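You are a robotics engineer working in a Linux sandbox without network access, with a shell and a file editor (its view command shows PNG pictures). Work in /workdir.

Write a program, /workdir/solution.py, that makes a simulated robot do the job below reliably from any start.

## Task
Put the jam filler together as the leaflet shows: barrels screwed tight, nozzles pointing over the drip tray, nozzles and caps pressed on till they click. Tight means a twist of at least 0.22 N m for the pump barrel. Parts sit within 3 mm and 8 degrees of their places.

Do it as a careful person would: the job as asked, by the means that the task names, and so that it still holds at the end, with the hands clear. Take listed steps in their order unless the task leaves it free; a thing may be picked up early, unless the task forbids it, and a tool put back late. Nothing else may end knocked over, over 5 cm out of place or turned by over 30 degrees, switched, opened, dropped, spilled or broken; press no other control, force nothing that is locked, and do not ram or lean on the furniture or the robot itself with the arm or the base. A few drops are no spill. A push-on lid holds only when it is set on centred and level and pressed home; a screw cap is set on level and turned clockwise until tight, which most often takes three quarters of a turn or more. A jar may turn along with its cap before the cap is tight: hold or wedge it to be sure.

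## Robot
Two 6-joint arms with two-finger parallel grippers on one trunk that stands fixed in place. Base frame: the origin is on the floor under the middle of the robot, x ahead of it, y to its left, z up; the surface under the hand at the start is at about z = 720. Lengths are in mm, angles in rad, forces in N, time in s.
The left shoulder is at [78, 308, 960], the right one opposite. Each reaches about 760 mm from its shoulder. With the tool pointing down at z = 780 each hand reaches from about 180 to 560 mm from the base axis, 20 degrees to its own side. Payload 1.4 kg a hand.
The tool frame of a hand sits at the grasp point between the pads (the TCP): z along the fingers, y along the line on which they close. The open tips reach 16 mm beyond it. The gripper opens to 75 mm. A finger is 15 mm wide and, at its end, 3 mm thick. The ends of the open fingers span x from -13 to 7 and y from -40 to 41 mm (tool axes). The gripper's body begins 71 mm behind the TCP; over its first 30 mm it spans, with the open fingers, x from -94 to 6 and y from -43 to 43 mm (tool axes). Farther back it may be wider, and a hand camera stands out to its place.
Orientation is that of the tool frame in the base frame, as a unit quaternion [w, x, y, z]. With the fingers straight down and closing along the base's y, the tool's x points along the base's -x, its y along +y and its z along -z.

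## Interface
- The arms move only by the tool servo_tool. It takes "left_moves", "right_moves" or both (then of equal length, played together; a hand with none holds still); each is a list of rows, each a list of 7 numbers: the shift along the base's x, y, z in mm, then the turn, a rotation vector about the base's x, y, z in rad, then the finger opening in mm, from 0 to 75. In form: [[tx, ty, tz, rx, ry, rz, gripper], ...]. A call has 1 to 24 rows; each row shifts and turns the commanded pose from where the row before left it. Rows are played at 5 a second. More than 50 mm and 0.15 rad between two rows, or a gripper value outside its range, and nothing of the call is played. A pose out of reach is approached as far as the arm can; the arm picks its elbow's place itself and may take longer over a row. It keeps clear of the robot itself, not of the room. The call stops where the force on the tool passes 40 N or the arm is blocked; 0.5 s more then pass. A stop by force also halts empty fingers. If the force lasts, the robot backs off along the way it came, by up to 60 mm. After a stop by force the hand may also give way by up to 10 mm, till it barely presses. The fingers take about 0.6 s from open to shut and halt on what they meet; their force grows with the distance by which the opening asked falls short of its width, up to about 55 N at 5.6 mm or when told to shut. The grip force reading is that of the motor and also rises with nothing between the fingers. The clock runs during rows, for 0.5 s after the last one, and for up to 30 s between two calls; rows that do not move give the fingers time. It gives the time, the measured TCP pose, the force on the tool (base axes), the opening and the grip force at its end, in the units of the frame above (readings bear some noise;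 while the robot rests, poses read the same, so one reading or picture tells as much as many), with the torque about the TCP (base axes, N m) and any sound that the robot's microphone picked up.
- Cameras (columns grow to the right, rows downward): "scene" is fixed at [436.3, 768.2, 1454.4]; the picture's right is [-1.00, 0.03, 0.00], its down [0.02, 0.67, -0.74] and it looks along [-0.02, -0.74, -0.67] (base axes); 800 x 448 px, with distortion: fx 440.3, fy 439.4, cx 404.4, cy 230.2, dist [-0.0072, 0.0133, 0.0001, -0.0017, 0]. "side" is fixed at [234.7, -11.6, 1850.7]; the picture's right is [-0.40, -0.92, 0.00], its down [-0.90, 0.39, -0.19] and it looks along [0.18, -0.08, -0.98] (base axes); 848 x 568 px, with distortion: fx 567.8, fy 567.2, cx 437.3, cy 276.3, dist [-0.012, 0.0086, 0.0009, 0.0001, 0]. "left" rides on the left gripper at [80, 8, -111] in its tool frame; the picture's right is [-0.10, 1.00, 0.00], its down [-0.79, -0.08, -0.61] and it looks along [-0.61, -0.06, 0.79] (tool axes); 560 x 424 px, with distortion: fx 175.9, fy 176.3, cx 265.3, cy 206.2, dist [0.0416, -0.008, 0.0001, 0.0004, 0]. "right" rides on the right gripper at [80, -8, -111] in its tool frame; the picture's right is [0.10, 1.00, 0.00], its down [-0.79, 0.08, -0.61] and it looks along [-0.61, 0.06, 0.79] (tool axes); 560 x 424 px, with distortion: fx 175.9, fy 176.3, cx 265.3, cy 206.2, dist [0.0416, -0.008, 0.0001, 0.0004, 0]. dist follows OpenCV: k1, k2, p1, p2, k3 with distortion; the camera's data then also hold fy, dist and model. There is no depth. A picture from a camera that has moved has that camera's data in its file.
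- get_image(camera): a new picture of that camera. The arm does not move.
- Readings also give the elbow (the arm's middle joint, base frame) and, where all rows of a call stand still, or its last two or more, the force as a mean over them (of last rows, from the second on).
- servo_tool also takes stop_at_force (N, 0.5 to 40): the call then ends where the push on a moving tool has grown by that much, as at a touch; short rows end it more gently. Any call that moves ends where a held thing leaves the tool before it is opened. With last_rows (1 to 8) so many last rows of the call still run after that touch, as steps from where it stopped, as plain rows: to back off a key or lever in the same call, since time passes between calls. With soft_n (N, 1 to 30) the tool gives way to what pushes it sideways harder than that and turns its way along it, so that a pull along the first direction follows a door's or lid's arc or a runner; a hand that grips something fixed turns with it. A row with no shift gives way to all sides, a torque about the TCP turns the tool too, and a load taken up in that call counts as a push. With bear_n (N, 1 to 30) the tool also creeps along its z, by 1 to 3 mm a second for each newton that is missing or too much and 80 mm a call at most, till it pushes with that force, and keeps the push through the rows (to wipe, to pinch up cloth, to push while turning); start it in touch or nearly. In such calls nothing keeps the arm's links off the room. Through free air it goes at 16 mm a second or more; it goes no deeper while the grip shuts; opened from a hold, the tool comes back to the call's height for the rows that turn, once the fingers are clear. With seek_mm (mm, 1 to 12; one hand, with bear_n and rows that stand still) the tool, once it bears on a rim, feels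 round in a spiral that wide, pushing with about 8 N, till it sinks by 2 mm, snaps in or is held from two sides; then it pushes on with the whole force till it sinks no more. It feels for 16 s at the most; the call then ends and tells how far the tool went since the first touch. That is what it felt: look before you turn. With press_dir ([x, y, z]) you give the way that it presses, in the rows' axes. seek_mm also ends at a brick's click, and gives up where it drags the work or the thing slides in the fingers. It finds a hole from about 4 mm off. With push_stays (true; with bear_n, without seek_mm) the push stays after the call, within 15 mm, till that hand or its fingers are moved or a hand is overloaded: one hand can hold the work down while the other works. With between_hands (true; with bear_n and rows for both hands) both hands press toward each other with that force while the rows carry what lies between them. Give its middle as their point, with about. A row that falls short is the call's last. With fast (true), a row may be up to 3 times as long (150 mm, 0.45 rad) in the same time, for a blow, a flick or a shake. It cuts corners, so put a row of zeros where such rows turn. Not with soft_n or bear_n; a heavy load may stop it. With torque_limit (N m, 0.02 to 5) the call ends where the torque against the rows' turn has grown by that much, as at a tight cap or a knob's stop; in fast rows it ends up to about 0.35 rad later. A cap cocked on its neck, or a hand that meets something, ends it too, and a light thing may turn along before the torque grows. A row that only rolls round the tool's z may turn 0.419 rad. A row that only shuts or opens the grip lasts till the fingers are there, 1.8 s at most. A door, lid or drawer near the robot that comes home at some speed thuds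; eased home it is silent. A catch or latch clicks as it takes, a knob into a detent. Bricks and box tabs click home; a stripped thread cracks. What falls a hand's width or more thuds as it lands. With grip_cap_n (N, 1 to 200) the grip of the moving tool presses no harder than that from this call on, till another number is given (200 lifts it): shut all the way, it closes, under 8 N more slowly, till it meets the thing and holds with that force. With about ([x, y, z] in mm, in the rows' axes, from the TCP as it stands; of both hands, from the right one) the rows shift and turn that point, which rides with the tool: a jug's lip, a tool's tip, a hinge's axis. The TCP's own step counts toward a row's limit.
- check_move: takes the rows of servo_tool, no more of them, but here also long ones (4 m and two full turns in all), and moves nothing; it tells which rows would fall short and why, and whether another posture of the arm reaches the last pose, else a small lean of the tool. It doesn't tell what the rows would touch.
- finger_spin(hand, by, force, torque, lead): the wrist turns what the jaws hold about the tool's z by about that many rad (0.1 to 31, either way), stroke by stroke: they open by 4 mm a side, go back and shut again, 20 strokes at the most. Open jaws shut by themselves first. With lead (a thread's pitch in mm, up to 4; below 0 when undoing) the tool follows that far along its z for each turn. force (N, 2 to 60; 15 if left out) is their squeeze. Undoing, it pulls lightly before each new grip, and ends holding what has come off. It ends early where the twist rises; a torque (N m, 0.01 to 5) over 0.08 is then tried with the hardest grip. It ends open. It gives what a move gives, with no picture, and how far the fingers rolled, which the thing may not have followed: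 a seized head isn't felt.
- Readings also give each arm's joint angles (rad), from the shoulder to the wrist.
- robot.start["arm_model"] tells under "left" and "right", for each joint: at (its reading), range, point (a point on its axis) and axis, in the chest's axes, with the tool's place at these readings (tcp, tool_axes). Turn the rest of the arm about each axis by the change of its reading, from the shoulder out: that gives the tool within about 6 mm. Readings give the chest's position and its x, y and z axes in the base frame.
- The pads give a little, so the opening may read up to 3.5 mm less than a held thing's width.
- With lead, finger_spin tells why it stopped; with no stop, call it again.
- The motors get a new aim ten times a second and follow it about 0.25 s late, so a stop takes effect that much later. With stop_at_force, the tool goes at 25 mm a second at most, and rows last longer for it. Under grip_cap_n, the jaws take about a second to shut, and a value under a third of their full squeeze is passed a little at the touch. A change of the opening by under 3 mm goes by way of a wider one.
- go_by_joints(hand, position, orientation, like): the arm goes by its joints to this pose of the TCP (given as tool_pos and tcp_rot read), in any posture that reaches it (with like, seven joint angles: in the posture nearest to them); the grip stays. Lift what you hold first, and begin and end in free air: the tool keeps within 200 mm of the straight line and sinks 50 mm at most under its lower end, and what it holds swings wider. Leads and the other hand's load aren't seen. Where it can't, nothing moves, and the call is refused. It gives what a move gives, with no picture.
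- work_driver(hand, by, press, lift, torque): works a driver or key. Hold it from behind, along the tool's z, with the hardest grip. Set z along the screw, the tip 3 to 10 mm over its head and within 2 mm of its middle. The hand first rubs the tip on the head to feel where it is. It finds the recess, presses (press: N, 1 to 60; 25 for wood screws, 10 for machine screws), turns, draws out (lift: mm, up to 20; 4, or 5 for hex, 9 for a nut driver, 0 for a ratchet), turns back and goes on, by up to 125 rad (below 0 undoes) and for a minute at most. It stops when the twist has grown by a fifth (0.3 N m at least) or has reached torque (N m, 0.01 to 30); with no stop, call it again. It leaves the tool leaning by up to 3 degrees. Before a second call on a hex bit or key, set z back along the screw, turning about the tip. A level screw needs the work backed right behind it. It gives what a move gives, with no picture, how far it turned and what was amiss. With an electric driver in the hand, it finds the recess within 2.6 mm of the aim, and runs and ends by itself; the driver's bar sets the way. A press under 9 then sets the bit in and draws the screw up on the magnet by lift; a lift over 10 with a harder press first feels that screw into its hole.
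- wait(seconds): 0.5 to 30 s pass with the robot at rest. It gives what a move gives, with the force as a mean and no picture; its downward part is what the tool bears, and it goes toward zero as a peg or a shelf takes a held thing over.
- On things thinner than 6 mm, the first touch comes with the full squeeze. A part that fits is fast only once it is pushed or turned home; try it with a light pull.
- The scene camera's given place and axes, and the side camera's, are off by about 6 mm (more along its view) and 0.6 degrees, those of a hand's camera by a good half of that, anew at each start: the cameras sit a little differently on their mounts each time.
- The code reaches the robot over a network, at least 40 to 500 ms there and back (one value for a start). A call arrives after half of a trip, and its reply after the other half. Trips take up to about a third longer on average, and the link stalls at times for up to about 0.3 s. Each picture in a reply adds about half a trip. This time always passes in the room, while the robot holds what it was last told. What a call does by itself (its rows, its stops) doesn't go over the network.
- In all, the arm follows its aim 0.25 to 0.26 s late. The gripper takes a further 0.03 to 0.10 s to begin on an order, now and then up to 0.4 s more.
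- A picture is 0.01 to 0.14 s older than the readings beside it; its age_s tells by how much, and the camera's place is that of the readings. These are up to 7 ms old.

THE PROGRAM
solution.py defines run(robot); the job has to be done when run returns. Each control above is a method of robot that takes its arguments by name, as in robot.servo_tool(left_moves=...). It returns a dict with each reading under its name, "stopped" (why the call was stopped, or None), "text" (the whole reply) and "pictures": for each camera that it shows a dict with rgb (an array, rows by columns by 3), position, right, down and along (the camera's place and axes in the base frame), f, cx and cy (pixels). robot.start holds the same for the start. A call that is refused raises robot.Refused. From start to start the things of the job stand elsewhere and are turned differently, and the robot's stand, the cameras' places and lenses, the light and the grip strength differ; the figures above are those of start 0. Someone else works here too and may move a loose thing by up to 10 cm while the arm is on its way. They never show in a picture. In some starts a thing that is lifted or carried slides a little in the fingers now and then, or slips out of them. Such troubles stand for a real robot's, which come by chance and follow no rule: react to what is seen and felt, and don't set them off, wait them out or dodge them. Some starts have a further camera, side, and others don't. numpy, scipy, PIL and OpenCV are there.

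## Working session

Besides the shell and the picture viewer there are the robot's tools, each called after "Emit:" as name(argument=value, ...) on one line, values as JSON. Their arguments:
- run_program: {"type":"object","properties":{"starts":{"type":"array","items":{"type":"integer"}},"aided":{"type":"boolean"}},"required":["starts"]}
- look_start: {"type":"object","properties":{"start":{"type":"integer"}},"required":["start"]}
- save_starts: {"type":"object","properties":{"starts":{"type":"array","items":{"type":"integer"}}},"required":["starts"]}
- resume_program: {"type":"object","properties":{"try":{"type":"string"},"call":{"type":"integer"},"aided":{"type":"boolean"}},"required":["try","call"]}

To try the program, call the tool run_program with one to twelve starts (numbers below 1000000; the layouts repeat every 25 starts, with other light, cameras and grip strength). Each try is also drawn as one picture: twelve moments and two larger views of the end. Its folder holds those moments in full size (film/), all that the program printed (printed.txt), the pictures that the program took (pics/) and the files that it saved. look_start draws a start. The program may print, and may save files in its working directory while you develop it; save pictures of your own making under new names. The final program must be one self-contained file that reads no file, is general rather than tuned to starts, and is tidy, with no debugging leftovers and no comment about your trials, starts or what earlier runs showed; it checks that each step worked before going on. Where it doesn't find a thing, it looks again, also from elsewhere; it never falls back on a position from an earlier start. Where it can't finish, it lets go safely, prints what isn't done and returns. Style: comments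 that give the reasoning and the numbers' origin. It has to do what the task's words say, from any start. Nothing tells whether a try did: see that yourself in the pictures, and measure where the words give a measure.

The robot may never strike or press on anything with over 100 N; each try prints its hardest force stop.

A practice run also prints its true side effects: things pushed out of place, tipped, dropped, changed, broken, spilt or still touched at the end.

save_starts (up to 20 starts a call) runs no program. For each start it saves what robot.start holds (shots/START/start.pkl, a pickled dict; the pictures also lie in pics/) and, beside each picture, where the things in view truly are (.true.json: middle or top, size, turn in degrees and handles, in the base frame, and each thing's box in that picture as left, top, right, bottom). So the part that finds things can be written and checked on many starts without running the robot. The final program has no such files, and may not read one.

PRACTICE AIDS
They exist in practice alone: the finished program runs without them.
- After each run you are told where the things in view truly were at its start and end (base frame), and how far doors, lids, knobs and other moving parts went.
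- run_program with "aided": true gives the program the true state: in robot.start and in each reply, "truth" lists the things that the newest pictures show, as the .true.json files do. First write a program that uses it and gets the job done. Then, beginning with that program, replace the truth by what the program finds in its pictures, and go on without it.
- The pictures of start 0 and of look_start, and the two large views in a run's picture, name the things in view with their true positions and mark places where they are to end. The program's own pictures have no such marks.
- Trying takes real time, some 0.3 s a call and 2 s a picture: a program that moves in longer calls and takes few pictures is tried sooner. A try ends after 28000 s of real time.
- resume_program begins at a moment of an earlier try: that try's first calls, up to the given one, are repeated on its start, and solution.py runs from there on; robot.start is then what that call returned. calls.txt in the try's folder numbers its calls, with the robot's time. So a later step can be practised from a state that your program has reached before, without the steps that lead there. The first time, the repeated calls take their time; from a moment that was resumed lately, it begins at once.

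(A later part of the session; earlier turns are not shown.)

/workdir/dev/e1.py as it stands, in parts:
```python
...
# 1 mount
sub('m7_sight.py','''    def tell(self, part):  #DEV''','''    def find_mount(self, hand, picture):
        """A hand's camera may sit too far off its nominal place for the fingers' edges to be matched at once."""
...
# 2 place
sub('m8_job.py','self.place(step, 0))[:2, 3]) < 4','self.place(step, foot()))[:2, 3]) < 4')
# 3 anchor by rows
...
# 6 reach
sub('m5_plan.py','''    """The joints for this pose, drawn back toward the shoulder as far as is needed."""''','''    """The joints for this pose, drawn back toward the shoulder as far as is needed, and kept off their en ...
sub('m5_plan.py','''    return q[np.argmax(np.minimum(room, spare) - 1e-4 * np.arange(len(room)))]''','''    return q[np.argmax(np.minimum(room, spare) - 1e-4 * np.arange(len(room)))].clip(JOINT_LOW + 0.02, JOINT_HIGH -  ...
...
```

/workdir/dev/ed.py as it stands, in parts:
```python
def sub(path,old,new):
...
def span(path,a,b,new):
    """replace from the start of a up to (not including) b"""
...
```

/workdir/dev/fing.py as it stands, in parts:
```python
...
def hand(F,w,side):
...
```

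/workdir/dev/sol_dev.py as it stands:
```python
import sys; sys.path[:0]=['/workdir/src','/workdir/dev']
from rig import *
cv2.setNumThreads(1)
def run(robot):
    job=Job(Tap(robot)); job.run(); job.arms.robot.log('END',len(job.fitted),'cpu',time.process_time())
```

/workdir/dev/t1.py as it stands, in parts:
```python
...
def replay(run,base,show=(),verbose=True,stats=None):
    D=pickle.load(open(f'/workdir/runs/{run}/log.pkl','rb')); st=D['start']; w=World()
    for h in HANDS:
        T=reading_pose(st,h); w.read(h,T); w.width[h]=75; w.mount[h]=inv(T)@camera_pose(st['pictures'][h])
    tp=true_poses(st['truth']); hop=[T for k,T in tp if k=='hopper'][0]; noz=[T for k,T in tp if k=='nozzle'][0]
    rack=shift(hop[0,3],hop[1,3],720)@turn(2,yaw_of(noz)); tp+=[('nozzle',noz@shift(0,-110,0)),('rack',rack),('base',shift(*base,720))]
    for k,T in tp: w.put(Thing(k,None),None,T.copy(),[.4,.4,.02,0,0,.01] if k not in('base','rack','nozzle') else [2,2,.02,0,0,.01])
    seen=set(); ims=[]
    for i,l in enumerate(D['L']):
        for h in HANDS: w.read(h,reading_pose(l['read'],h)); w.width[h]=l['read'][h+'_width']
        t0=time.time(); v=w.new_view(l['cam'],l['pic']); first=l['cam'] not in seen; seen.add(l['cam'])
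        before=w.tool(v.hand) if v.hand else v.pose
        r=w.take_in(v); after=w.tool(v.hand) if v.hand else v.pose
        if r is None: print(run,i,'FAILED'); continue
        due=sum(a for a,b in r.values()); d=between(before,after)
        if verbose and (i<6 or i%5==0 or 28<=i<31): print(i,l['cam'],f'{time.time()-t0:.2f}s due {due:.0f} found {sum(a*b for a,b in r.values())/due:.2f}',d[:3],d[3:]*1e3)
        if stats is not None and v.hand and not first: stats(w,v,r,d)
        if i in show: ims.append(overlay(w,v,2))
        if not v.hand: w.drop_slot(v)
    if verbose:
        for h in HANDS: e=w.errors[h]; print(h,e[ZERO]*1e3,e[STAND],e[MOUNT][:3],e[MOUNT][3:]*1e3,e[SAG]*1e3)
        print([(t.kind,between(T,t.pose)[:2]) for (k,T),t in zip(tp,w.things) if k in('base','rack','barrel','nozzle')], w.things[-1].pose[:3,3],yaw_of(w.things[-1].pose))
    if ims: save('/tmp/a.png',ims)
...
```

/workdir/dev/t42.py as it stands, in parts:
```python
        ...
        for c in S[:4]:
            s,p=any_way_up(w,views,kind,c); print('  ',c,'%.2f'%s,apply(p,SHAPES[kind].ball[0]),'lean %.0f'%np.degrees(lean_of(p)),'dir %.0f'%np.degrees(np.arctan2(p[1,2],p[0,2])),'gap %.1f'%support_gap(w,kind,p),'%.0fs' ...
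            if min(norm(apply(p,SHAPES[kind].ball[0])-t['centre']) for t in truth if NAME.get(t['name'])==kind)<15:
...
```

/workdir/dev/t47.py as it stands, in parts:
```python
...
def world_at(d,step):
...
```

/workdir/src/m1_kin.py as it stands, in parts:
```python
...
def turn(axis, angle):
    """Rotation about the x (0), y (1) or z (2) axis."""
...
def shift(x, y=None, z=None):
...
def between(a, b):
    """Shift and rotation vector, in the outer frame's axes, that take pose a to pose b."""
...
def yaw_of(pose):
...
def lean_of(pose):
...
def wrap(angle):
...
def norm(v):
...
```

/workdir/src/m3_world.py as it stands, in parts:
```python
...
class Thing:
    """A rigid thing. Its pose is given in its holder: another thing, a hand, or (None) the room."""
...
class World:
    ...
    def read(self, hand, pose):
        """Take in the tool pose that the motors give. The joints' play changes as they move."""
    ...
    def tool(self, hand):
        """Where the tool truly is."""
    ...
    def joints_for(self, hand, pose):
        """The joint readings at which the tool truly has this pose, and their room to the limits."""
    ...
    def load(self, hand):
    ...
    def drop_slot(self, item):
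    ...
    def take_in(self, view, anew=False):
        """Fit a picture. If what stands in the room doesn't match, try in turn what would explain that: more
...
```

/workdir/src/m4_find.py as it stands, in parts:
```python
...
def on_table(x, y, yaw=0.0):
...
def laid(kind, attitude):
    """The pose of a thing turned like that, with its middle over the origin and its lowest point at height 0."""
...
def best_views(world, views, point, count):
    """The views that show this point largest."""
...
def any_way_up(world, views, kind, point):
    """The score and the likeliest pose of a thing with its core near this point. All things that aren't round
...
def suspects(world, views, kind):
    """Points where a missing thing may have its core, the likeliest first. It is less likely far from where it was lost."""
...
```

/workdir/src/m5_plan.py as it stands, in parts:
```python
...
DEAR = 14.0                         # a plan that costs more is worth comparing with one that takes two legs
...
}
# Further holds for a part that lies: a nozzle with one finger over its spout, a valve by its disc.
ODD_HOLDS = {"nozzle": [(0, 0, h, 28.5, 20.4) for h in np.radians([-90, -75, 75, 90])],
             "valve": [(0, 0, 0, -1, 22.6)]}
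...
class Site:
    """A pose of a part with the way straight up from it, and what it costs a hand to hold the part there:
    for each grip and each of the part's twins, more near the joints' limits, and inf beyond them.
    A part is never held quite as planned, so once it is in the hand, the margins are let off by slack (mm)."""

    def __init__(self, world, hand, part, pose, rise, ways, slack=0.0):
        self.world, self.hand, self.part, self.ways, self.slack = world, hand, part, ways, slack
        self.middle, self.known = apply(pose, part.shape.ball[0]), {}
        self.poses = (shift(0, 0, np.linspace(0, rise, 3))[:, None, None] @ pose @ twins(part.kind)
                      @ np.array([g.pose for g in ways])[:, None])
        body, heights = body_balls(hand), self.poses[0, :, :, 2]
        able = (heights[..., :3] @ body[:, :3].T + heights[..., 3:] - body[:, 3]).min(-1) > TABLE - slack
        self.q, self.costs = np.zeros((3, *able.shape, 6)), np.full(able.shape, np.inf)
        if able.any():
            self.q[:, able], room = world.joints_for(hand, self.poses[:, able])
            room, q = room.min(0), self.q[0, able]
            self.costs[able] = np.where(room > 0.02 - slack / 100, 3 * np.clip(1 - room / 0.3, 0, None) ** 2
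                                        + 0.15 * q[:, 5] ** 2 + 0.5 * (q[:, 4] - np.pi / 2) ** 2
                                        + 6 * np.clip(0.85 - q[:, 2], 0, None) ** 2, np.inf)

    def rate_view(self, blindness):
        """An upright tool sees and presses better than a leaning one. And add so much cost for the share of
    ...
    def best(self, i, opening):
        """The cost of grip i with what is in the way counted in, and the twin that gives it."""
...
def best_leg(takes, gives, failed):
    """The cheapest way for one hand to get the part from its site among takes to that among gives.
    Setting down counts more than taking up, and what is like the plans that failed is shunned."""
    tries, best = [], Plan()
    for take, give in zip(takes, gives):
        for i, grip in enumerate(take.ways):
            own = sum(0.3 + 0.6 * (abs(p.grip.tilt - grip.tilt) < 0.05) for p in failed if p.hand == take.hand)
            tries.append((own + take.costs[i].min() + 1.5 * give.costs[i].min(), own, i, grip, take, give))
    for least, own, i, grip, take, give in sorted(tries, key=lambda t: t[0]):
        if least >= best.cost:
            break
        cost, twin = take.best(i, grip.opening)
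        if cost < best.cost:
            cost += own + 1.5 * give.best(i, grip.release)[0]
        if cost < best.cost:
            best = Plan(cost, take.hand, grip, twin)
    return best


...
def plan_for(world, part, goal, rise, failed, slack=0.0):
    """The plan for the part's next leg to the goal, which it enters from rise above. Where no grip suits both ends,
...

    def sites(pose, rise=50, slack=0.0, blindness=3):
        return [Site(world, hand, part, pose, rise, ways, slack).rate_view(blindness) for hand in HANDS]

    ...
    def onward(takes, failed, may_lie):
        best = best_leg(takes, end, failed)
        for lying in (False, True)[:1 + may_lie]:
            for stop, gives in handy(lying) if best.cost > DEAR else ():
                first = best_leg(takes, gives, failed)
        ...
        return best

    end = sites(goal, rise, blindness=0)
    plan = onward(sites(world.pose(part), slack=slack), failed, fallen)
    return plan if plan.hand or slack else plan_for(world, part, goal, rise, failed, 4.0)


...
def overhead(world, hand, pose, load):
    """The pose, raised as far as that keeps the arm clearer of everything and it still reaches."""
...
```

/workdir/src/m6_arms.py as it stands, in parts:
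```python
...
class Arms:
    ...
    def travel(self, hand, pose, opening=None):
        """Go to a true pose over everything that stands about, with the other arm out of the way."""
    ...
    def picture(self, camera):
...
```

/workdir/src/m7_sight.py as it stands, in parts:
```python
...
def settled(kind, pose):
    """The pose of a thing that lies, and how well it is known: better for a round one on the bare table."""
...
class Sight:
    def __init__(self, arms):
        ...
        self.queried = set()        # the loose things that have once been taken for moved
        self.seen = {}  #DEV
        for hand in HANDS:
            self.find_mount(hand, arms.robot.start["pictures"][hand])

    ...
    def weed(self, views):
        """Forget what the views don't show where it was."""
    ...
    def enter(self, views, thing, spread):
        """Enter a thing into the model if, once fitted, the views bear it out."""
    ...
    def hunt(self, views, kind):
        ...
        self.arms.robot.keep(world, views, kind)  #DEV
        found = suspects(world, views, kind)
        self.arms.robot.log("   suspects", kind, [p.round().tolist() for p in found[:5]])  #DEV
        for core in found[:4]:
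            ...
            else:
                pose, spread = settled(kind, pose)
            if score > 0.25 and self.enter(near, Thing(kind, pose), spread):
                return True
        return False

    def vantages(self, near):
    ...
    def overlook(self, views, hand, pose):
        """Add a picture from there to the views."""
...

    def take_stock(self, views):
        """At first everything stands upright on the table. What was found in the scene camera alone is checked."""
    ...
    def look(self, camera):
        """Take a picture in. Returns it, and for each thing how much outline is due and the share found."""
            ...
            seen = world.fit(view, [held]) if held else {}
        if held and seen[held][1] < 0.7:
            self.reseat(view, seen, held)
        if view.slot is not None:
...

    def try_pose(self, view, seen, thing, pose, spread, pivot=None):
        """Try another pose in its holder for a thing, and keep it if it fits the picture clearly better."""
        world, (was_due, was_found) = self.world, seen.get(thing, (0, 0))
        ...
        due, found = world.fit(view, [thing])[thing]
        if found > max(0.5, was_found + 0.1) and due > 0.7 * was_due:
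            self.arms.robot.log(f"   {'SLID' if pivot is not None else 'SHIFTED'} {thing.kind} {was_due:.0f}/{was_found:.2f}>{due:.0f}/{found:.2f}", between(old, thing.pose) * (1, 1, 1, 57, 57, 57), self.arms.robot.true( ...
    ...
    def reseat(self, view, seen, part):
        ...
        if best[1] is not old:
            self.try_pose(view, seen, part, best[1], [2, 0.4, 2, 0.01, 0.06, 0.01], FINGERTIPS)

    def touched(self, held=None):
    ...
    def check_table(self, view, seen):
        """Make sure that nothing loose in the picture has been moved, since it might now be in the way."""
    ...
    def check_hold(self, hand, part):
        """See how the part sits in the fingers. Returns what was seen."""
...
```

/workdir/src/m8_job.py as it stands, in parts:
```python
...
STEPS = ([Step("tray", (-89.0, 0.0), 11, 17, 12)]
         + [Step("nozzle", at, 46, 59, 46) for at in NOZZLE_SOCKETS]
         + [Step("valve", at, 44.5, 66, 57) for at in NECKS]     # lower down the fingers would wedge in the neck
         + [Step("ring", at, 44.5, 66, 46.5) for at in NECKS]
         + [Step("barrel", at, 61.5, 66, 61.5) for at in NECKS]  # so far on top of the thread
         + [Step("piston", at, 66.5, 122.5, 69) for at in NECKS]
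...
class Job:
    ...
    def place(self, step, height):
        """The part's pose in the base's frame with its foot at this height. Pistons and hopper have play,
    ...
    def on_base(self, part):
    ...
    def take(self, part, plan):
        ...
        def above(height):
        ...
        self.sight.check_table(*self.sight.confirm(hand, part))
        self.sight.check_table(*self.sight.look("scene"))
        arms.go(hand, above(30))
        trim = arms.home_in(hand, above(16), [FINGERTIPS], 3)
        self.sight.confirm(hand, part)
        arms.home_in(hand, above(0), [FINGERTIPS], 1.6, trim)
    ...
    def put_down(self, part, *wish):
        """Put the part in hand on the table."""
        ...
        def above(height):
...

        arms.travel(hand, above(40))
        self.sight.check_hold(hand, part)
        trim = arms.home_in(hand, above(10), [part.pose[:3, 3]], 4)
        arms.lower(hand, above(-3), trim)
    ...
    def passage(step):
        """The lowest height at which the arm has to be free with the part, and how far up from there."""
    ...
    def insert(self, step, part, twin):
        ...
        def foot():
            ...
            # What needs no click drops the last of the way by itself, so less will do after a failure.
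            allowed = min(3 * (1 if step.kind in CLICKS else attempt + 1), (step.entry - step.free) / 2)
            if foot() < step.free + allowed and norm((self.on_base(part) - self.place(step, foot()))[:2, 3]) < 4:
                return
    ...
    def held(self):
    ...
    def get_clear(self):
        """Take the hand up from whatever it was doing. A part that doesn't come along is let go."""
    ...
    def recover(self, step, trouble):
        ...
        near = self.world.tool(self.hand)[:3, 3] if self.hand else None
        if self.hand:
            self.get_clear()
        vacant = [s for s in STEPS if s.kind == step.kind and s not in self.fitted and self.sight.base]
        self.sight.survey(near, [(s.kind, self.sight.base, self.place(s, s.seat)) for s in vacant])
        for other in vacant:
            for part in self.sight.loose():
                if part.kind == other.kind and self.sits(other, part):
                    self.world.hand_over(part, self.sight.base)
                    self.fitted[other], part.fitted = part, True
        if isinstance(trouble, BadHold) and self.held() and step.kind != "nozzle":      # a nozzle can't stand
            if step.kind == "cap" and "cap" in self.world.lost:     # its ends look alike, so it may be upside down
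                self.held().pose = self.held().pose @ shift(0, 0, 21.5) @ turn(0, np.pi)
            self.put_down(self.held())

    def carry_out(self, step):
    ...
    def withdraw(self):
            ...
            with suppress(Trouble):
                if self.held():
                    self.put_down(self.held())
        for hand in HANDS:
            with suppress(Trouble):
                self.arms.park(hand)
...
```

```bash
cd /workdir; sed -n 1,60p src/m4_find.py | grep -n -A14 "^LYING\|^def laid\|^def sideways" | cut -c1-170; grep -n -A16 "^LYING" src/m2_shapes.py | cut -c1-170; grep -n -A12 '"nozzle"\] = \|shapes\["bar"\]' src/m2_shapes.py | cut -c1-170; cat dev/t47.py; grep -n "no way" runs/027*/log.txt | awk -F: '!s[$1]++' | cut -c1-220
```

```text
27:def laid(kind, attitude):
28-    """The pose of a thing turned like that, with its middle over the origin and its lowest point at height 0."""
29-    shape, pose = SHAPES[kind], shift(-attitude[:3, 3]) @ attitude
30-    return shift(*-apply(pose, shape.ball[0])[:2], -apply(pose, shape.corners)[:, 2].min()) @ pose
31-
32-
33:def sideways(kind, count):
34-    """The attitudes of a thing that lies on its side, at so many headings."""
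35-    return [turn(2, 2 * np.pi * i / count) @ turn(0, roll) for roll in LYING.get(kind, ()) for i in range(count)]
36-
37-
38-def around(pose, reach):
39-    return pose[0, 3] - reach, pose[0, 3] + reach, pose[1, 3] - reach, pose[1, 3] + reach
40-
41-
42-def best_views(world, views, point, count):
43-    """The views that show this point largest."""
44-    def coarseness(view):
45-        eye = view.pose[:3, 3]
46-        shown = view.project(point)[1] and not world.hidden(eye, point[None], world.things + view.robot)[0]
47-        return norm(eye - point) / view.focal[0] + 9 * (not shown)
321:LYING = {"valve": [2.0], "barrel": [1.616], "piston": [1.718], "nozzle": [np.pi / 2, -np.pi / 2],
322-         **dict.fromkeys(("cap", "hopper", "bar", "tray"), [np.pi / 2])}
211:    s = shapes["nozzle"] = Shape(RED)
212-    s.tube(STEEL, 5, 0, 13, show="")
213-    s.tube(RED, 10.2, 13, 34)
214-    s.box(STEEL, (-63.5, -10), (-3.5, 3.5), (20.5, 27.5))
215-    s.flanks(STEEL, (-12, 0, 24), (-57, 0, 24), 3.7)
216-    s.spots = circle(5, 24, 5)
217-
218-    s = shapes["valve"] = Shape(GREEN)
219-    s.tube(GREEN, 11.3, 0.3, 10, radius=0.7)
220-    s.tube(GREEN, 6.6, 10, 20, show="top side", radius=0.7)
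221-    s.spots = circle(6, 7, 5)
222-
223-    s = shapes["ring"] = Shape(RED)
--
243:    s = shapes["bar"] = Shape(RED)
244-    s.box(STEEL, (-75, 75), (-11, 11), (0, 8), "top", crease=0.5)
245-    s.box(STEEL, (-75, 75), (-10.8, 10.8), (0, 8), "foot", trust=0.4)
246-    s.box(RED, (-29.6, 29.6), (-10.2, 10.2), (8, 24), "top foot", radius=1)
247-    for x in (-60, 60):
248-        s.rim(LIGHT, 4.8, 8.2, out=-1, at=(x, 0), crease=1)
249-    s.spots = np.array([(x, y, 16.0) for x in (-24, -8, 8, 24) for y in (-5, 5)])
250-
251-    s = shapes["cap"] = Shape(DARK)
252-    s.tube(DARK, 11.3, 0, 21.5, radius=3)
253-    s.spots = circle(5, 11, 5)
254-
255-    s = shapes["hopper"] = Shape()
"""synthetic: plans for lying parts"""
from replay import *
def world_at(d,step):
    job,n,_=pickle.load(open(f'{d}/cp_{step}.pkl','rb')); w=job.world; w.__dict__.setdefault('lost',{})
    for t in w.things: t.shape=SHAPES[t.kind]
    w.parking={h:parking(w,h,np.array([436,768,1454.])) for h in HANDS}
    job.fitted={STEPS[i]:p for i,p in enumerate(job.fitted.values())}; return job,w
if __name__=='__main__':
  rng=np.random.default_rng(int(sys.argv[1])); N=int(sys.argv[2])
  for step in map(int,sys.argv[3:]):
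    st=STEPS[step]; D=sorted(os.path.dirname(f) for f in glob.glob(f'/workdir/runs/02[34]*/cp_{step}.pkl'))
    print(st.kind,len(grips(st.kind,True)))
    for k in range(N):
        d=D[rng.integers(len(D))]; job,w=world_at(d,step); lo,rise=job.passage(st); G=job.goal(st,lo)
        L=[t for t in job.sight.loose() if t.kind==st.kind]; part=L[rng.integers(len(L))]; a=w.pose(part)[:2,3]
        for _ in range(200):
            p=a+rng.uniform(0,.8)*(G[:2,3]-a)+rng.normal(size=2)*30; roll=rng.choice(LYING[st.kind]) if rng.random()<.85 or st.kind not in('cap','barrel','nozzle') else np.pi
            P=on_table(*p,rng.uniform(0,6.28))@laid(st.kind,turn(0,roll)); c=apply(P,part.shape.corners)
            if p[0]>280 and gaps(w,c[None],np.zeros(len(c)),[t for t in w.things if t is not part])[0]>1: break
        w.put(part,None,P,FALLEN); t0=time.process_time(); out=[]
        for leg in range(4):
            pl=plan_for(w,part,G,rise,[])
            if not pl.hand: out.append('NONE'); break
            out.append(f"{pl.hand[0]} t{np.degrees(wrap(pl.grip.tilt)):.0f} w{pl.grip.width:.0f} c{pl.cost:.0f}"+('' if pl.stop is None else f" >{np.degrees(lean_of(pl.stop)):.0f}"))
            if pl.stop is None: break
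            w.put(part,None,pl.stop if lean_of(pl.stop)>1 else on_table(*pl.stop[:2,3]),FALLEN)
        print(' ',d[-3:],p.round(),'roll %.0f dir %.0f'%(np.degrees(roll),np.degrees(np.arctan2(P[1,2],P[0,2]))),'gap %.0f'%gaps(w,c[None],np.zeros(len(c)),[t for t in w.things if t is not part])[0],' | '.join(out),'%.0fs'%(time.process_time()-t0),flush=True)
runs/027_start178/log.txt:98:109 TROUBLE there is no way to get the nozzle to its place [([448.0, 22.0, 784.0], [767.0, 801.0], 0)]
runs/027_start182/log.txt:540:925 TROUBLE there is no way to get the bar to its place [([365.0, 215.0, 731.0], [720.0, 742.0], 90)]
runs/027_start184/log.txt:380:632 TROUBLE there is no way to get the piston to its place [([683.0, -64.0, 731.0], [705.0, 758.0], 99), ([464.0, 110.0, 836.0], [787.0, 885.0], 0)]
runs/027_start186/log.txt:106:117 TROUBLE there is no way to get the nozzle to its place [([398.0, 22.0, 784.0], [767.0, 802.0], 2)]
runs/027_start195/log.txt:108:118 TROUBLE there is no way to get the nozzle to its place [([448.0, 22.0, 784.0], [766.0, 801.0], 1)]
```

```bash
cd /workdir/dev; export OMP_NUM_THREADS=1 OPENBLAS_NUM_THREADS=1; cat > e13.py <<'E'
from ed import *
# --- a slide in the fingers needs better evidence
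sub('m7_sight.py','''        if held and seen[held][1] < 0.7:
''','''        if held and seen[held][1] < 0.7 and seen[held][0] > 11:        # of less, any pose may fit by chance
''')
sub('m7_sight.py','''    def try_pose(self, view, seen, thing, pose, spread, pivot=None):
        """Try another pose in its holder for a thing, and keep it if it fits the picture clearly better."""''',
'''    def try_pose(self, view, seen, thing, pose, spread, pivot=None, gain=0.1):
        """Try another pose in its holder for a thing, and keep it if that much more of the outline is found."""''')
sub('m7_sight.py','found > max(0.5, was_found + 0.1) and','found > max(0.5, was_found + gain) and')
sub('m7_sight.py','''            self.try_pose(view, seen, part, best[1], [2, 0.4, 2, 0.01, 0.06, 0.01], FINGERTIPS)
''','''            # Its weight may draw it a little way down; any other slide takes a knock, and better proof.
            step = between(world.pose(part), world.tool(part.holder) @ best[1])
            sagged = step[2] < -1 and norm(step[3:]) < 0.15
            self.try_pose(view, seen, part, best[1], [2, 0.4, 2, 0.01, 0.06, 0.01], FINGERTIPS, 0.1 if sagged else 0.2)
''')
sub('m8_job.py','''(step.entry - step.free) / 2)
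            if foot() < step.free + allowed and norm((self.on_base(part) - self.place(step, foot()))[:2, 3]) < 4:''',
'''0.75 * (step.entry - step.free))
            # Once it is down, it is either in or a good 10 mm beside its place.
            if foot() < step.free + allowed and norm((self.on_base(part) - self.place(step, foot()))[:2, 3]) < 7:''')
# --- no waving about with a part in hand
span('m8_job.py','''        if self.hand:
            self.get_clear()
        vacant''','''        vacant = [s for s in STEPS if s.kind''','''        if self.hand:
            self.get_clear()
        if isinstance(trouble, BadHold) and self.held() and step.kind != "nozzle":      # a nozzle can't stand
            if step.kind == "cap" and "cap" in self.world.lost:     # its ends look alike, so it may be upside down
                self.held().pose = self.held().pose @ shift(0, 0, 21.5) @ turn(0, np.pi)
            self.put_down(self.held())
        if self.held():
            return self.sight.glance(self.hand, near)
''') if False else None
s=open('/workdir/src/m8_job.py').read()
blk='''        if isinstance(trouble, BadHold) and self.held() and step.kind != "nozzle":      # a nozzle can't stand
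            if step.kind == "cap" and "cap" in self.world.lost:     # its ends look alike, so it may be upside down
                self.held().pose = self.held().pose @ shift(0, 0, 21.5) @ turn(0, np.pi)
            self.put_down(self.held())
'''
assert blk in s; s=s.replace(blk,'')
a='''            self.get_clear()
        vacant ='''
assert a in s
s=s.replace(a,'            self.get_clear()\n'+blk+'''        if self.held():
            self.sight.glance(self.hand, near)
            return
        vacant =''')
open('/workdir/src/m8_job.py','w').write(s)
sub('m8_job.py','''        arms.travel(hand, above(40))
        self.sight.check_hold(hand, part)
''','''        self.sight.check_table(*self.sight.look("scene"))
        arms.travel(hand, above(40))
        self.sight.check_hold(hand, part)
''')
sub('m7_sight.py','''    def take_stock(self, views):''','''    def glance(self, hand, near):
        """A hand that holds a part keeps over the middle of the table, so that nothing can fall off it.
        It only sees whether things are still there, from its two nearest vantages."""
        world, views = self.world, []
        try:
            for pose in [pose for owner, pose in self.vantages(near) if owner == hand][:2]:
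                self.overlook(views, hand, overhead(world, hand, pose, world.load(hand)))
            views.append(self.arms.picture("scene"))
            world.take_in(views[-1])
            self.weed(views)
        finally:
            for view in views:
                world.drop_slot(view)

    def take_stock(self, views):''')
E
cat ed.py; python e13.py; grep -n "def take_in" -A42 ../src/m3_world.py | cut -c1-150; grep -n "def keep_view" -A22 ../src/m3_world.py | cut -c1-150
```

```text
def sub(path,old,new):
    path=path if path.startswith('/') else '/workdir/src/'+path
    s=open(path).read(); assert s.count(old)==1,(path,old,s.count(old))
    open(path,'w').write(s.replace(old,new))
def span(path,a,b,new):
    """replace from the start of a up to (not including) b"""
    path=path if path.startswith('/') else '/workdir/src/'+path
    s=open(path).read(); assert s.count(a)==1,(path,a,s.count(a)); i=s.index(a); j=len(s) if b is None else s.index(b,i+1)
    open(path,'w').write(s[:i]+new+s[j:])
465:    def take_in(self, view, anew=False):
466-        """Fit a picture. If what stands in the room doesn't match, try in turn what would explain that: more
467-        play in the joints or a fixture that has slid; an elbow that stands up to 0.06 rad higher than it reads,
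468-        as it can at full stretch; and, with anew, a camera that looks several degrees off.
469-        Returns what fit does, or None (and learns nothing) where all that fails."""
470-        before, best = self.snapshot(), (0.5, None, self.snapshot())
471-        standing = [t for t in self.things if t.holder not in HANDS]
472-        astray = []
473-        for level in range(2 if not view.hand else 5 if anew else 4):
474-            self.restore(before, view)
475-            if level and view.hand:
476-                slot = self.arm_slot[view.hand][PLAY]
477-                self.cov[slot, slot] += (0.02 if level == 4 else 0.012) ** 2
478-                self.errors[view.hand][PLAY][2] -= (0, 0, 0.03, 0.06, 0)[level]
479-                self.correct(np.zeros(len(self.cov)), view)
480-            for fixture in astray if level == 1 else ():
481-                self.doubt(fixture, [4, 4, 0, 0, 0, 0.02])
482-            if level == 4:
483-                self.aim(view)
484-            seen = self.fit(view, spreads=WIDE if level else NARROW)
485-            # No single thing is to decide, since it may have been moved; an empty picture passes.
486-            due, share = np.array([(min(seen[t][0], 40), seen[t][1]) for t in standing] + [(8, 0.6)]).T
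487-            score = due @ share / due.sum()
488-            astray = [t for t in standing if t.kind in FIXTURES and doubtful(seen, self.family(t), 0.45, 40)]
489-            self.level = level  #DEV
490-            if score > 0.5 and not astray:
491-                return seen
492-            if score - 0.05 * level > best[0]:
493-                best = score - 0.05 * level, seen, self.snapshot()
494-        self.restore(best[2], view)
495-        self.level = 9  #DEV
496-        return best[1]
314:    def keep_view(self, view, camera=None):
315-        """Give a view a pose of its own, so that it can serve after the arms have moved on."""
316-        view.robot = [Thing(p.kind, self.pose(p)) for p in view.robot]
317-        self.give_slot(view, tied=np.linalg.solve(screws(view.pose), self.leverage(camera or view)))
318-
319-    def correct(self, step, view):
320-        for hand in HANDS:
321-            self.errors[hand] += step[self.arm_slot[hand]]
322-        self.swell = self.swell + step[self.swell_slot]
323-        for item in self.posed:
324-            item.pose = stepped(item.pose, step[item.slot])
325-        if view.slot is None:
326-            view.pose = self.tool(view.hand) @ stepped(self.mount[view.hand], self.errors[view.hand][MOUNT])
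327-
328-    # ---- pictures
329-
330-    def new_view(self, camera, picture):
331-        view = View(picture, camera if camera in HANDS else None)
332-        if view.hand:
333-            self.read(camera, view.pose @ inv(self.mount[camera]))
334-            self.correct(np.zeros(len(self.cov)), view)
335-        view.robot = [part for hand in HANDS for part in self.robot_parts(hand)]
336-        self.cov[self.swell_slot, self.swell_slot] += 0.04 ** 2     # it changes with what lies behind the edge
```

```bash
cd /workdir/dev; export OMP_NUM_THREADS=1 OPENBLAS_NUM_THREADS=1; cat > e14.py <<'E'
from ed import *
sub('m8_job.py','''        self.sight.check_table(*self.sight.look("scene"))
        arms.travel(hand, above(40))
''','''        arms.travel(hand, above(40))
''')
sub('m5_plan.py','''# Further holds for a part that lies: a nozzle with one finger over its spout, a valve by its disc.
ODD_HOLDS = {"nozzle": [(0, 0, h, 28.5, 20.4) for h in np.radians([-90, -75, 75, 90])],''',
'''# Further holds for a part that lies: a nozzle with one finger over its spout or by its stem, a valve by its disc.
ODD_HOLDS = {"nozzle": [(0, 0, h, 28.5, 20.4) for h in np.radians([-90, -75, 75, 90])]
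             + [(0, 0, h, -3, 10) for h in np.radians([-90, 90])],''')
sub('m4_find.py','''def sideways(kind, count):
    """The attitudes of a thing that lies on its side, at so many headings."""
    return [turn(2, 2 * np.pi * i / count) @ turn(0, roll) for roll in LYING.get(kind, ()) for i in range(count)]''',
'''def sideways(kind, count, farther=0.0):
    """The attitudes of a thing that lies on its side, or is rolled that much farther, at so many headings."""
    return [turn(2, 2 * np.pi * i / count) @ turn(0, roll + np.sign(roll) * farther)
            for roll in LYING.get(kind, ()) for i in range(count)]''')
E
python e14.py; ls /workdir/runs/027_start{178,186,195,182,184,181}/hunt*_1.pkl | tr '\n' ' ' | sed 's#/workdir/runs/027_start##g'; grep -n "###\|TROUBLE\|enter" /workdir/runs/027_start181/log.txt | sed -n '/piston/p' | cut -c1-175 | head -24;  grep -n "enter bar" /workdir/runs/027_start182/log.txt | cut -c1-170 | head -5; cat t44.py | head -12
```

```text
178/hunt_79_nozzle_1.pkl 181/hunt_513_piston_1.pkl 182/hunt_380_barrel_1.pkl 182/hunt_680_piston_1.pkl 182/hunt_767_bar_1.pkl 182/hunt_84_nozzle_1.pkl 184/hunt_218_valve_1.pkl 184/hunt_299_ring_1.pkl 184/hunt_632_piston_1.pkl 186/hunt_85_nozzle_1.pkl 195/hunt_85_nozzle_1.pkl 254:456 ### 9 piston left tilt 10 cost 0.8 at [499.1 332.9 720.4] lean 0 
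274:483 ### 10 piston left tilt 30 cost 1.4 at [619.7 149.3 719.7] lean 0 
287:509    enter piston 36/0.13 lean 0 [468.7  89.2 834.6] 
292:513    enter piston 175/0.82 lean 99 [629.5 184.1 730.4] d[-1.5 -0.1] z-17 tilt99
294:513 ### 10 piston left tilt 90 cost 10.9 at [608.4 140.5 738.3] lean 99 
300:528 TROUBLE the piston can't be set in as it is held [([465.0, 210.0, 836.0], [787.0, 885.0], 0), ([627.0, 183.0, 770.0], [741.0, 798.0], 99)]
311:549 ### 10 piston left tilt 90 cost 9.5 at [375.4 414.1 738.6] lean 99 
316:559 TROUBLE the piston can't be set in as it is held [([465.0, 210.0, 836.0], [787.0, 885.0], 0), ([378.0, 368.0, 773.0], [744.0, 803.0], 99)]
326:580 ### 10 piston left tilt 90 cost 10.4 at [385.7 409.1 738.5] lean 99 
331:590 TROUBLE the piston can't be set in as it is held [([465.0, 210.0, 836.0], [787.0, 885.0], 0), ([384.0, 362.0, 773.0], [743.0, 804.0], 99)]
341:611 ### 10 piston left tilt 90 cost 11.3 at [384.6 411.3 738.5] lean 99 
346:621 TROUBLE the piston can't be set in as it is held [([465.0, 210.0, 836.0], [787.0, 885.0], 0), ([386.0, 365.0, 774.0], [747.0, 800.0], 99)]
356:643 ### 10 piston left tilt 90 cost 12.2 at [386.4 411.4 738.5] lean 99 
361:654 TROUBLE the piston can't be set in as it is held [([465.0, 210.0, 836.0], [787.0, 885.0], 0), ([384.0, 364.0, 774.0], [748.0, 801.0], 99)]
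371:675 ### 10 piston left tilt 80 cost 10.4 at [385.4 409.3 738.5] lean 99 
381:693 ### 10 piston left tilt 90 cost 13.4 at [385.9 408.5 739. ] lean 99 
386:704 TROUBLE the piston can't be set in as it is held [([465.0, 210.0, 836.0], [787.0, 885.0], 0), ([385.0, 363.0, 774.0], [744.0, 804.0], 99)]
276:374    enter barrel 82/0.20 lean 0 [460.6   8.1 817.2] 
277:374    enter barrel 76/0.26 lean 1 [ 459.7 -112.4  817.4] 
282:380    enter barrel 194/0.61 lean 0 [634.6 182.1 754.3] d[6.4 0.9] z0 tilt0
438:763    enter bar 244/0.07 lean 1 [460.6 -51.3 871. ] 
443:767    enter bar 204/0.80 lean 93 [282.6 -91.6 729.6] d[4.4 0.6] z0 tilt90
"""crops of the close views of hunt states: t44.py file..."""
from droptest import *
def load(f):
    w,views,truth,kind,core=pickle.load(open(f,'rb'))
    for t in w.things: t.shape=SHAPES[t.kind]
    for v in views: v.image=v.image.astype(np.float32)
    return w,views,truth,kind,core
if __name__=='__main__':
  rows=[]
  for f in sys.argv[1:]:
    w,views,truth,kind,core=load(f); row=[]
    T=[t for t in truth if NAME.get(t['name'])==kind]; t=min(T,key=lambda t:norm(np.array(t['centre'])-core)); print(f,t['centre'],t['tilt'],t['yaw'],core)
```

```bash
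cd /workdir/dev; export OMP_NUM_THREADS=1 OPENBLAS_NUM_THREADS=1; cat > t52.py <<'E'
from t47 import *
def case(run,step,kind,near,lean=None):
    """the world at a hunt, with the part found anew"""
    f=[x for x in glob.glob(f'/workdir/runs/{run}/hunt_*_{kind}_1.pkl')][0]
    w,views,truth,kind,core=pickle.load(open(f,'rb'))
    for t in w.things: t.shape=SHAPES[t.kind]
    for v in views: v.image=v.image.astype(np.float32)
    sc,pose=any_way_up(w,best_views(w,views,core,3),kind,core); pose,sp=settled(kind,pose); part=w.put(Thing(kind,pose),None,pose,sp)
    job,_=world_at(f'/workdir/runs/{run}',step); st=STEPS[step]; lo,rise=job.passage(st)
    base=[t for t in w.things if t.kind=='base'][0]; G=w.pose(base)@job.place(st,lo)
    return w,part,G,rise
def legs(w,part,G,rise,failed=[]):
    out=[]; t0=time.process_time()
    for leg in range(4):
        pl=plan_for(w,part,G,rise,failed)
        if not pl.hand: out.append('NONE'); break
        out.append(f"{pl.hand[0]} t{np.degrees(wrap(pl.grip.tilt)):.0f} w{pl.grip.width:.0f} c{pl.cost:.0f}"+('' if pl.stop is None else f" >{np.degrees(lean_of(pl.stop)):.0f}"))
        if pl.stop is None: break
        P=pl.stop if lean_of(pl.stop)>1 else on_table(*pl.stop[:2,3])
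        if part.kind=='nozzle' and lean_of(P)>1.7: P=on_table(*P[:2,3],yaw_of(P))@laid('nozzle',turn(0,np.sign(P[2,1])*np.pi/2))
        w.put(part,None,P,FALLEN)
    return ' | '.join(out)+' %.0fs'%(time.process_time()-t0)
if __name__=='__main__':
    w,part,G,rise=case('027_start181',10,'piston',None); print(part.pose[:3,3],G[:3,3],rise)
    pl=plan_for(w,part,G,rise,[]); print(pl.hand,pl.cost,np.degrees(pl.grip.tilt))
    for name,P in [('exact',np.eye(4))]+[(f'pitch{a}',shift(FINGERTIPS)@turn(1,np.radians(a))@shift(-FINGERTIPS)) for a in(-6,-3,3,6)]+[(f'x{a}',shift(a,0,0)) for a in(-4,4)]+[(f'z{a}',shift(0,0,a)) for a in(-4,4)]:
        g=Grip(pl.grip.pose@P,*pl.grip[1:]); S=Site(w,pl.hand,part,G,rise,[g],slack=4); print(name,np.isfinite(S.costs).sum(),S.costs.min().round(1),S.best(0,g.release)[0])
    for r,s,k in(('027_start182',11,'bar'),('027_start184',9,'piston'),('027_start178',2,'nozzle'),('027_start186',2,'nozzle'),('027_start195',2,'nozzle')):
        w,part,G,rise=case(r,s,k,None); print(r,k,part.pose[:3,3].round(),'lean %.0f'%np.degrees(lean_of(part.pose)),legs(w,part,G,rise),flush=True)
E
python t52.py; sed -n 294,300p /workdir/runs/027_start181/log.txt | cut -c1-170;  sed -n 443,540p /workdir/runs/027_start182/log.txt | grep "###\|TROUBLE\|put down" | cut -c1-170
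```

```text
[607.2 141.1 738.3] [468.2  89.1 791.1] 73.5
left 10.714911631902371 90.0
exact 7 1.9 2.802651701475684
pitch-6 0 inf inf
pitch-3 0 inf inf
pitch3 12 0.7 1.3783090098909934
pitch6 19 0.5 1.1782038196414364
x-4 8 1.7 1.7463753956383898
x4 6 2.0 5.402822213282841
z-4 6 1.9 2.7202259645388938
z4 8 1.8 2.805389400259255
027_start182 bar [294. -86. 732.] lean 97 l t110 w62 c7 >90 | l t60 w62 c2 0s
027_start184 piston [646. -34. 738.] lean 98 r t-100 w14 c15 >98 | r t60 w14 c5 3s
027_start178 nozzle [ 551. -253.  764.] lean 170 r t-120 w10 c8 >90 | r t50 w20 c3 1s
027_start186 nozzle [ 364. -121.  760.] lean 174 r t-130 w10 c11 >90 | r t70 w20 c4 1s
027_start195 nozzle [ 459. -182.  762.] lean 174 r t-130 w10 c13 >90 | r t50 w20 c2 1s
513 ### 10 piston left tilt 90 cost 10.9 at [608.4 140.5 738.3] lean 99 
520      . [[0.8, 0.1, -3.8]] 
521      . [[1.9, 0.3, 1.0]] 
521     home 2 [[1.9, 0.3, 1.0]] [ 2.1  0.3 -2.6] q3 0.57
524      . [[-0.7, 0.8, -1.8]] 
524     home 1 [[-0.7, 0.8, -1.8]] [ 1.5  1.  -4. ] q3 0.53
528 TROUBLE the piston can't be set in as it is held [([465.0, 210.0, 836.0], [787.0, 885.0], 0), ([627.0, 183.0, 770.0], [741.0, 798.0], 99)]
767 TROUBLE (surveyed) [([287.0, -91.0, 731.0], [720.0, 742.0], 90)]
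767 ### 11 bar left tilt 100 cost 9.2 at [293.9 -87.6 730.2] lean 93 STOP [354.  199.6 731. ] lean 90
790   put down t1564 off[-17.3 251.3] z8.8 lean[28.6 49.6] yaw89.7 part 52/0.61 filler 0.00/0 L0 F[4.0, -0.8, 7.1] w63.3  | d[ 5.7 -0.4] z0 tilt88
794 ### 11 bar left tilt 80 cost 4.1 at [356.3 200.9 724.4] lean 91 
875 TROUBLE the bar doesn't go in [([462.0, -53.0, 897.0], [884.0, 910.0], 4)]
899   put down t1808 off[-11.6 274.4] z6.7 lean[  0.2 -57.3] yaw69.6 part 56/0.82 filler 0.73/42 L0 F[1.7, -0.2, -1.8] w63.1  | d[6.1 4.5] z0 tilt89
903 TROUBLE (surveyed) [([365.0, 215.0, 731.0], [720.0, 742.0], 90)]
903 ### 11 bar left tilt 80 cost 5.0 at [358.9 221.8 719.7] lean 83 
911 TROUBLE the left hand met something [([365.0, 215.0, 731.0], [720.0, 742.0], 90)]
925 TROUBLE (surveyed) [([365.0, 215.0, 731.0], [720.0, 742.0], 90)]
925 TROUBLE there is no way to get the bar to its place [([365.0, 215.0, 731.0], [720.0, 742.0], 90)]
```

```bash
cd /workdir/dev; export OMP_NUM_THREADS=1 OPENBLAS_NUM_THREADS=1; cat > e15.py <<'E'
from ed import *
sub('m4_find.py','''def sideways(kind, count, farther=0.0):
    """The attitudes of a thing that lies on its side, or is rolled that much farther, at so many headings."""
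    return [turn(2, 2 * np.pi * i / count) @ turn(0, roll + np.sign(roll) * farther)
            for roll in LYING.get(kind, ()) for i in range(count)]''','''def sideways(kind, count):
    """The attitudes of a thing that lies on its side, at so many headings."""
    return [turn(2, 2 * np.pi * i / count) @ turn(0, roll) for roll in LYING.get(kind, ()) for i in range(count)]''')
sub('m5_plan.py','''    for each grip and each of the part's twins, more near the joints' limits, and inf beyond them.
    A part is never held quite as planned, so once it is in the hand, the margins are let off by slack (mm)."""

    def __init__(self, world, hand, part, pose, rise, ways, slack=0.0):''','''    for each grip and each of the part's twins, more near the joints' limits, and inf within spare of them.
    A part is never held quite as planned, so once it is in the hand, the margins are let off by slack (mm)."""

    def __init__(self, world, hand, part, pose, rise, ways, slack=0.0, spare=0.02):''')
sub('m5_plan.py','room > 0.02 - slack / 100','room > spare - slack / 100')
sub('m5_plan.py','own = sum(0.3 + 0.6 * (abs(','own = sum(0.3 + 1.2 * (abs(')
sub('m5_plan.py','''    def sites(pose, rise=50, slack=0.0, blindness=3):
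        return [Site(world, hand, part, pose, rise, ways, slack).rate_view(blindness) for hand in HANDS]''',
'''    def sites(pose, rise=50, blindness=3, **margins):
        return [Site(world, hand, part, pose, rise, ways, **margins).rate_view(blindness) for hand in HANDS]''')
sub('m5_plan.py','if best.cost > DEAR else ():','if best.cost > DEAR - 3 * len(failed) * fallen else ():')
sub('m5_plan.py','''    end = sites(goal, rise, blindness=0)
''','''    # A part taken as it lies may sit some 4 degrees otherwise in the fingers than was planned.
    end = sites(goal, rise, blindness=0, spare=0.08 if fallen and not slack else 0.02)
''')
# places that have misled once are tried last
sub('m7_sight.py','''        self.seen = {}  #DEV
''','''        self.hunted = []            # the places where a hunt has ended
        self.seen = {}  #DEV
''')
sub('m7_sight.py','''        found = suspects(world, views, kind)
''','''        # If the thing is missing again, what was found before may have been the table's edge or a shadow.
        found = sorted(suspects(world, views, kind), key=lambda p: sum(norm(p - old) < 30 for old in self.hunted) > 1)
''')
sub('m7_sight.py','''self.enter(near, Thing(kind, pose), spread):
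                return True''','''self.enter(near, Thing(kind, pose), spread):
                self.hunted.append(core)
                return True''')
E
python e15.py; python t52.py | tail -6;  python - <<'E'
from t52 import *
w,part,G,rise=case('027_start181',10,'piston',None); print(legs(w,part,G,rise))
E
python t47.py 5 10 1 | cut -c1-130
```

```text
z4 8 1.8 2.805389400259255
027_start182 bar [294. -86. 732.] lean 97 l t110 w62 c7 >90 | l t60 w62 c2 0s
027_start184 piston [646. -34. 738.] lean 98 r t-100 w14 c15 >98 | r t60 w14 c5 3s
027_start178 nozzle [ 551. -253.  764.] lean 170 r t-120 w10 c8 >90 | r t50 w20 c3 1s
027_start186 nozzle [ 364. -121.  760.] lean 174 r t-130 w10 c11 >90 | r t70 w20 c4 1s
027_start195 nozzle [ 459. -182.  762.] lean 174 r t-130 w10 c13 >90 | r t50 w20 c2 1s
l t90 w14 c11 1s
nozzle 710
  155 [ 428. -173.] roll 90 dir -90 gap 8 NONE 2s
  137 [501. -23.] roll 90 dir 90 gap 8 r t110 w10 c8 >90 | l t-50 w20 c3 1s
  129 [ 497. -180.] roll 90 dir -137 gap 5 r t-60 w20 c13 >90 | l t70 w20 c4 2s
  130 [ 435. -176.] roll 90 dir 113 gap 2 l t-70 w20 c13 >90 | l t60 w20 c3 2s
  154 [ 523. -208.] roll 180 dir 42 gap 4 r t-130 w10 c11 >90 | r t65 w20 c3 1s
  126 [ 492. -220.] roll -90 dir -65 gap 13 r t100 w10 c7 >90 | r t50 w20 c3 1s
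  172 [ 508. -111.] roll -90 dir 53 gap 10 r t100 w10 c8 >90 | r t60 w20 c3 1s
  130 [ 411. -192.] roll -90 dir 94 gap 15 r t-80 w20 c8 >90 | r t50 w20 c3 1s
  150 [ 551. -177.] roll -90 dir 67 gap 4 r t120 w20 c10 >90 | r t50 w20 c3 1s
  135 [ 494. -153.] roll 90 dir 5 gap 15 r t120 w10 c8 >90 | l t50 w20 c2 1s
```

```bash
cd /workdir/dev; export OMP_NUM_THREADS=1 OPENBLAS_NUM_THREADS=1; grep -n "def joints_for" -A14 ../src/m3_world.py | cut -c1-150; grep -n "^def inverse" -A32 ../src/m1_kin.py | cut -c1-150; grep -n "JOINT_LOW =\|JOINT_HIGH =" ../src/m1_kin.py; python - <<'E'
from t52 import *
w,part,G,rise=case('027_start181',10,'piston',None); pl=plan_for(w,part,G,rise,[])
for a in (3,0,-1,-2,-3):
    g=Grip(pl.grip.pose@shift(FINGERTIPS)@turn(1,np.radians(a))@shift(-FINGERTIPS),*pl.grip[1:]); S=Site(w,pl.hand,part,G,rise,[g],slack=4)
    q,room=w.joints_for(pl.hand,S.poses[:,0]); r=room.min(0); i=r.argmax(); print(a,r.max().round(2),q[:,i].round(2).tolist())
E
```

```text
223:    def joints_for(self, hand, pose):
224-        """The joint readings at which the tool truly has this pose, and their room to the limits."""
225-        q, room = inverse(hand, shift(-self.errors[hand][STAND]) @ pose)
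226-        q = q - self.joint_error(hand, q)
227-        return q, np.minimum(room, np.minimum(np.minimum(q - JOINT_LOW, JOINT_HIGH - q).min(-1), q[..., 2] - 0.44))
228-
229-    def load(self, hand):
230-        return next((t for t in self.things if t.holder == hand), None)
231-
232-    def robot_parts(self, hand):
233-        """The arm as things: the gripper held in the hand, the links standing in the room."""
234-        frames = self.frames(hand)
235-        return ([Thing(("finger", s), shift(0, s * self.width[hand] / 2, 0), hand) for s in (-1, 1)]
236-                + [Thing("palm", np.eye(4), hand), Thing("upper arm", frames[1]),
237-                   Thing("forearm", frames[2]), Thing("wrist", frames[3])])
126:def inverse(hand, pose):
127-    """Joint angles with the elbow up, and how far (rad) they keep from every limit."""
128-    s = SIDE[hand]
129-    wrist = pose[..., :3, 3] - pose[..., :3, :3] @ WRIST_TO_TCP - shoulder(hand)
130-    swing = np.arctan2(wrist[..., 1], wrist[..., 0])
131-    m = turn(2, -swing) @ pose @ DOWN
132-    pitch = np.arctan2(m[..., 0, 2], m[..., 2, 2])
133-    u = np.hypot(wrist[..., 0], wrist[..., 1]) - 20 + WRIST * np.sin(pitch)
134-    z = wrist[..., 2] + WRIST * np.cos(pitch)
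135-    fore = np.hypot(*FORE)
136-    cos = (u * u + z * z - UPPER ** 2 - fore ** 2) / (2 * UPPER * fore)
137-    bend = np.arccos(np.clip(cos, -1, 1))
138-    q2 = np.arctan2(u, z) - np.arctan2(fore * np.sin(bend), UPPER + fore * np.cos(bend))
139-    q3 = bend + np.arctan2(FORE[1], FORE[0])
140-    q = np.stack([-s * swing, q2, q3, pitch - q2 - q3 + np.pi,
141-                  np.pi / 2 - s * np.arcsin(np.clip(m[..., 1, 2], -1, 1)),
142-                  s * np.arctan2(m[..., 1, 0], m[..., 1, 1])], -1)
143-    # A nearly straight elbow is a limit too: there small steps of the tool need large ones of the joints.
144-    room = np.minimum(np.minimum(q - JOINT_LOW, JOINT_HIGH - q).min(-1), bend - 0.2)
145-    return q, np.where(cos > 1, 0.8 - cos, room)
94:JOINT_LOW = np.array([-2.583, -1.536, 0.035, -1.536, 0.035, -2.059])
95:JOINT_HIGH = np.array([3.019, 2.059, 3.054, 1.536, 3.107, 2.059])
3 0.28 [[0.83, 0.76, 2.22, -1.22, 2.75, 0.1], [0.83, 0.63, 2.23, -1.1, 2.75, 0.1], [0.83, 0.5, 2.22, -0.96, 2.75, 0.1]]
0 0.13 [[0.85, 0.87, 2.11, -1.37, 2.91, -0.04], [0.85, 0.74, 2.13, -1.26, 2.91, -0.04], [0.85, 0.62, 2.13, -1.14, 2.91, -0.04]]
-1 0.01 [[0.85, 0.91, 2.1, -1.49, 2.91, -0.13], [0.85, 0.78, 2.12, -1.38, 2.91, -0.13], [0.85, 0.65, 2.13, -1.27, 2.91, -0.13]]
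-2 -0.09 [[0.84, 0.9, 2.2, -1.59, 2.76, -0.14], [0.84, 0.75, 2.23, -1.48, 2.76, -0.14], [0.84, 0.62, 2.24, -1.35, 2.76, -0.14]]
-3 -0.16 [[0.84, 0.92, 2.19, -1.66, 2.76, -0.19], [0.84, 0.78, 2.22, -1.55, 2.76, -0.19], [0.84, 0.64, 2.24, -1.43, 2.76, -0.19]]
```

```bash
cd /workdir/dev; export OMP_NUM_THREADS=1 OPENBLAS_NUM_THREADS=1; cat > e16.py <<'E'
from ed import *
sub('m5_plan.py','''            room, q = room.min(0), self.q[0, able]
''','''            room, q = room.min(0), self.q[0, able]
            room = np.minimum(room, room * np.sin(q[:, 4]))     # with the wrist far aside, the joints turn more than the tool
''')
E
python e16.py; python - <<'E'
from t52 import *
w,part,G,rise=case('027_start181',10,'piston',None); print(legs(w,part,G,rise))
E
python t47.py 6 6 9 7 | cut -c1-130; cd ..; cp dev/sol_dev.py solution.py; rm -rf runs/0[01]*/pics runs/0[01]*/hunt*; df -h /workdir | tail -1
```

```text
l t90 w14 c13 1s
piston 38
  151 [447. 196.] roll 98 dir 29 gap 25 l t80 w14 c4 0s
  159 [630. 137.] roll 98 dir -98 gap 18 l t-110 w14 c8 >98 | l t60 w14 c3 3s
  155 [473. 127.] roll 98 dir 66 gap 25 l t80 w14 c4 0s
  154 [642.  66.] roll 98 dir 104 gap 10 l t60 w14 c7 1s
  154 [639.  86.] roll 98 dir 159 gap 25 l t-60 w14 c8 0s
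  125 [587.  99.] roll 98 dir -137 gap 13 l t-100 w14 c8 >98 | l t65 w14 c3 1s
barrel 42
  152 [415. 148.] roll 93 dir 23 gap 6 r t130 w42 c7 >93 | l t50 w42 c2 2s
  130 [652. 221.] roll 93 dir 13 gap 9 l t140 w42 c13 >93 | l t65 w42 c3 1s
  163 [501. 161.] roll 180 dir -48 gap 21 l t140 w42 c9 >93 | l t70 w42 c3 1s
  128 [329. 225.] roll 180 dir 165 gap 25 l t140 w42 c9 >93 | l t65 w42 c2 1s
  150 [345. 203.] roll 93 dir -160 gap 25 l t65 w42 c4 0s
  126 [480. 221.] roll 93 dir -109 gap 22 l t55 w42 c2 0s
/dev/vda        252G  5.7G   76G   8% /
```

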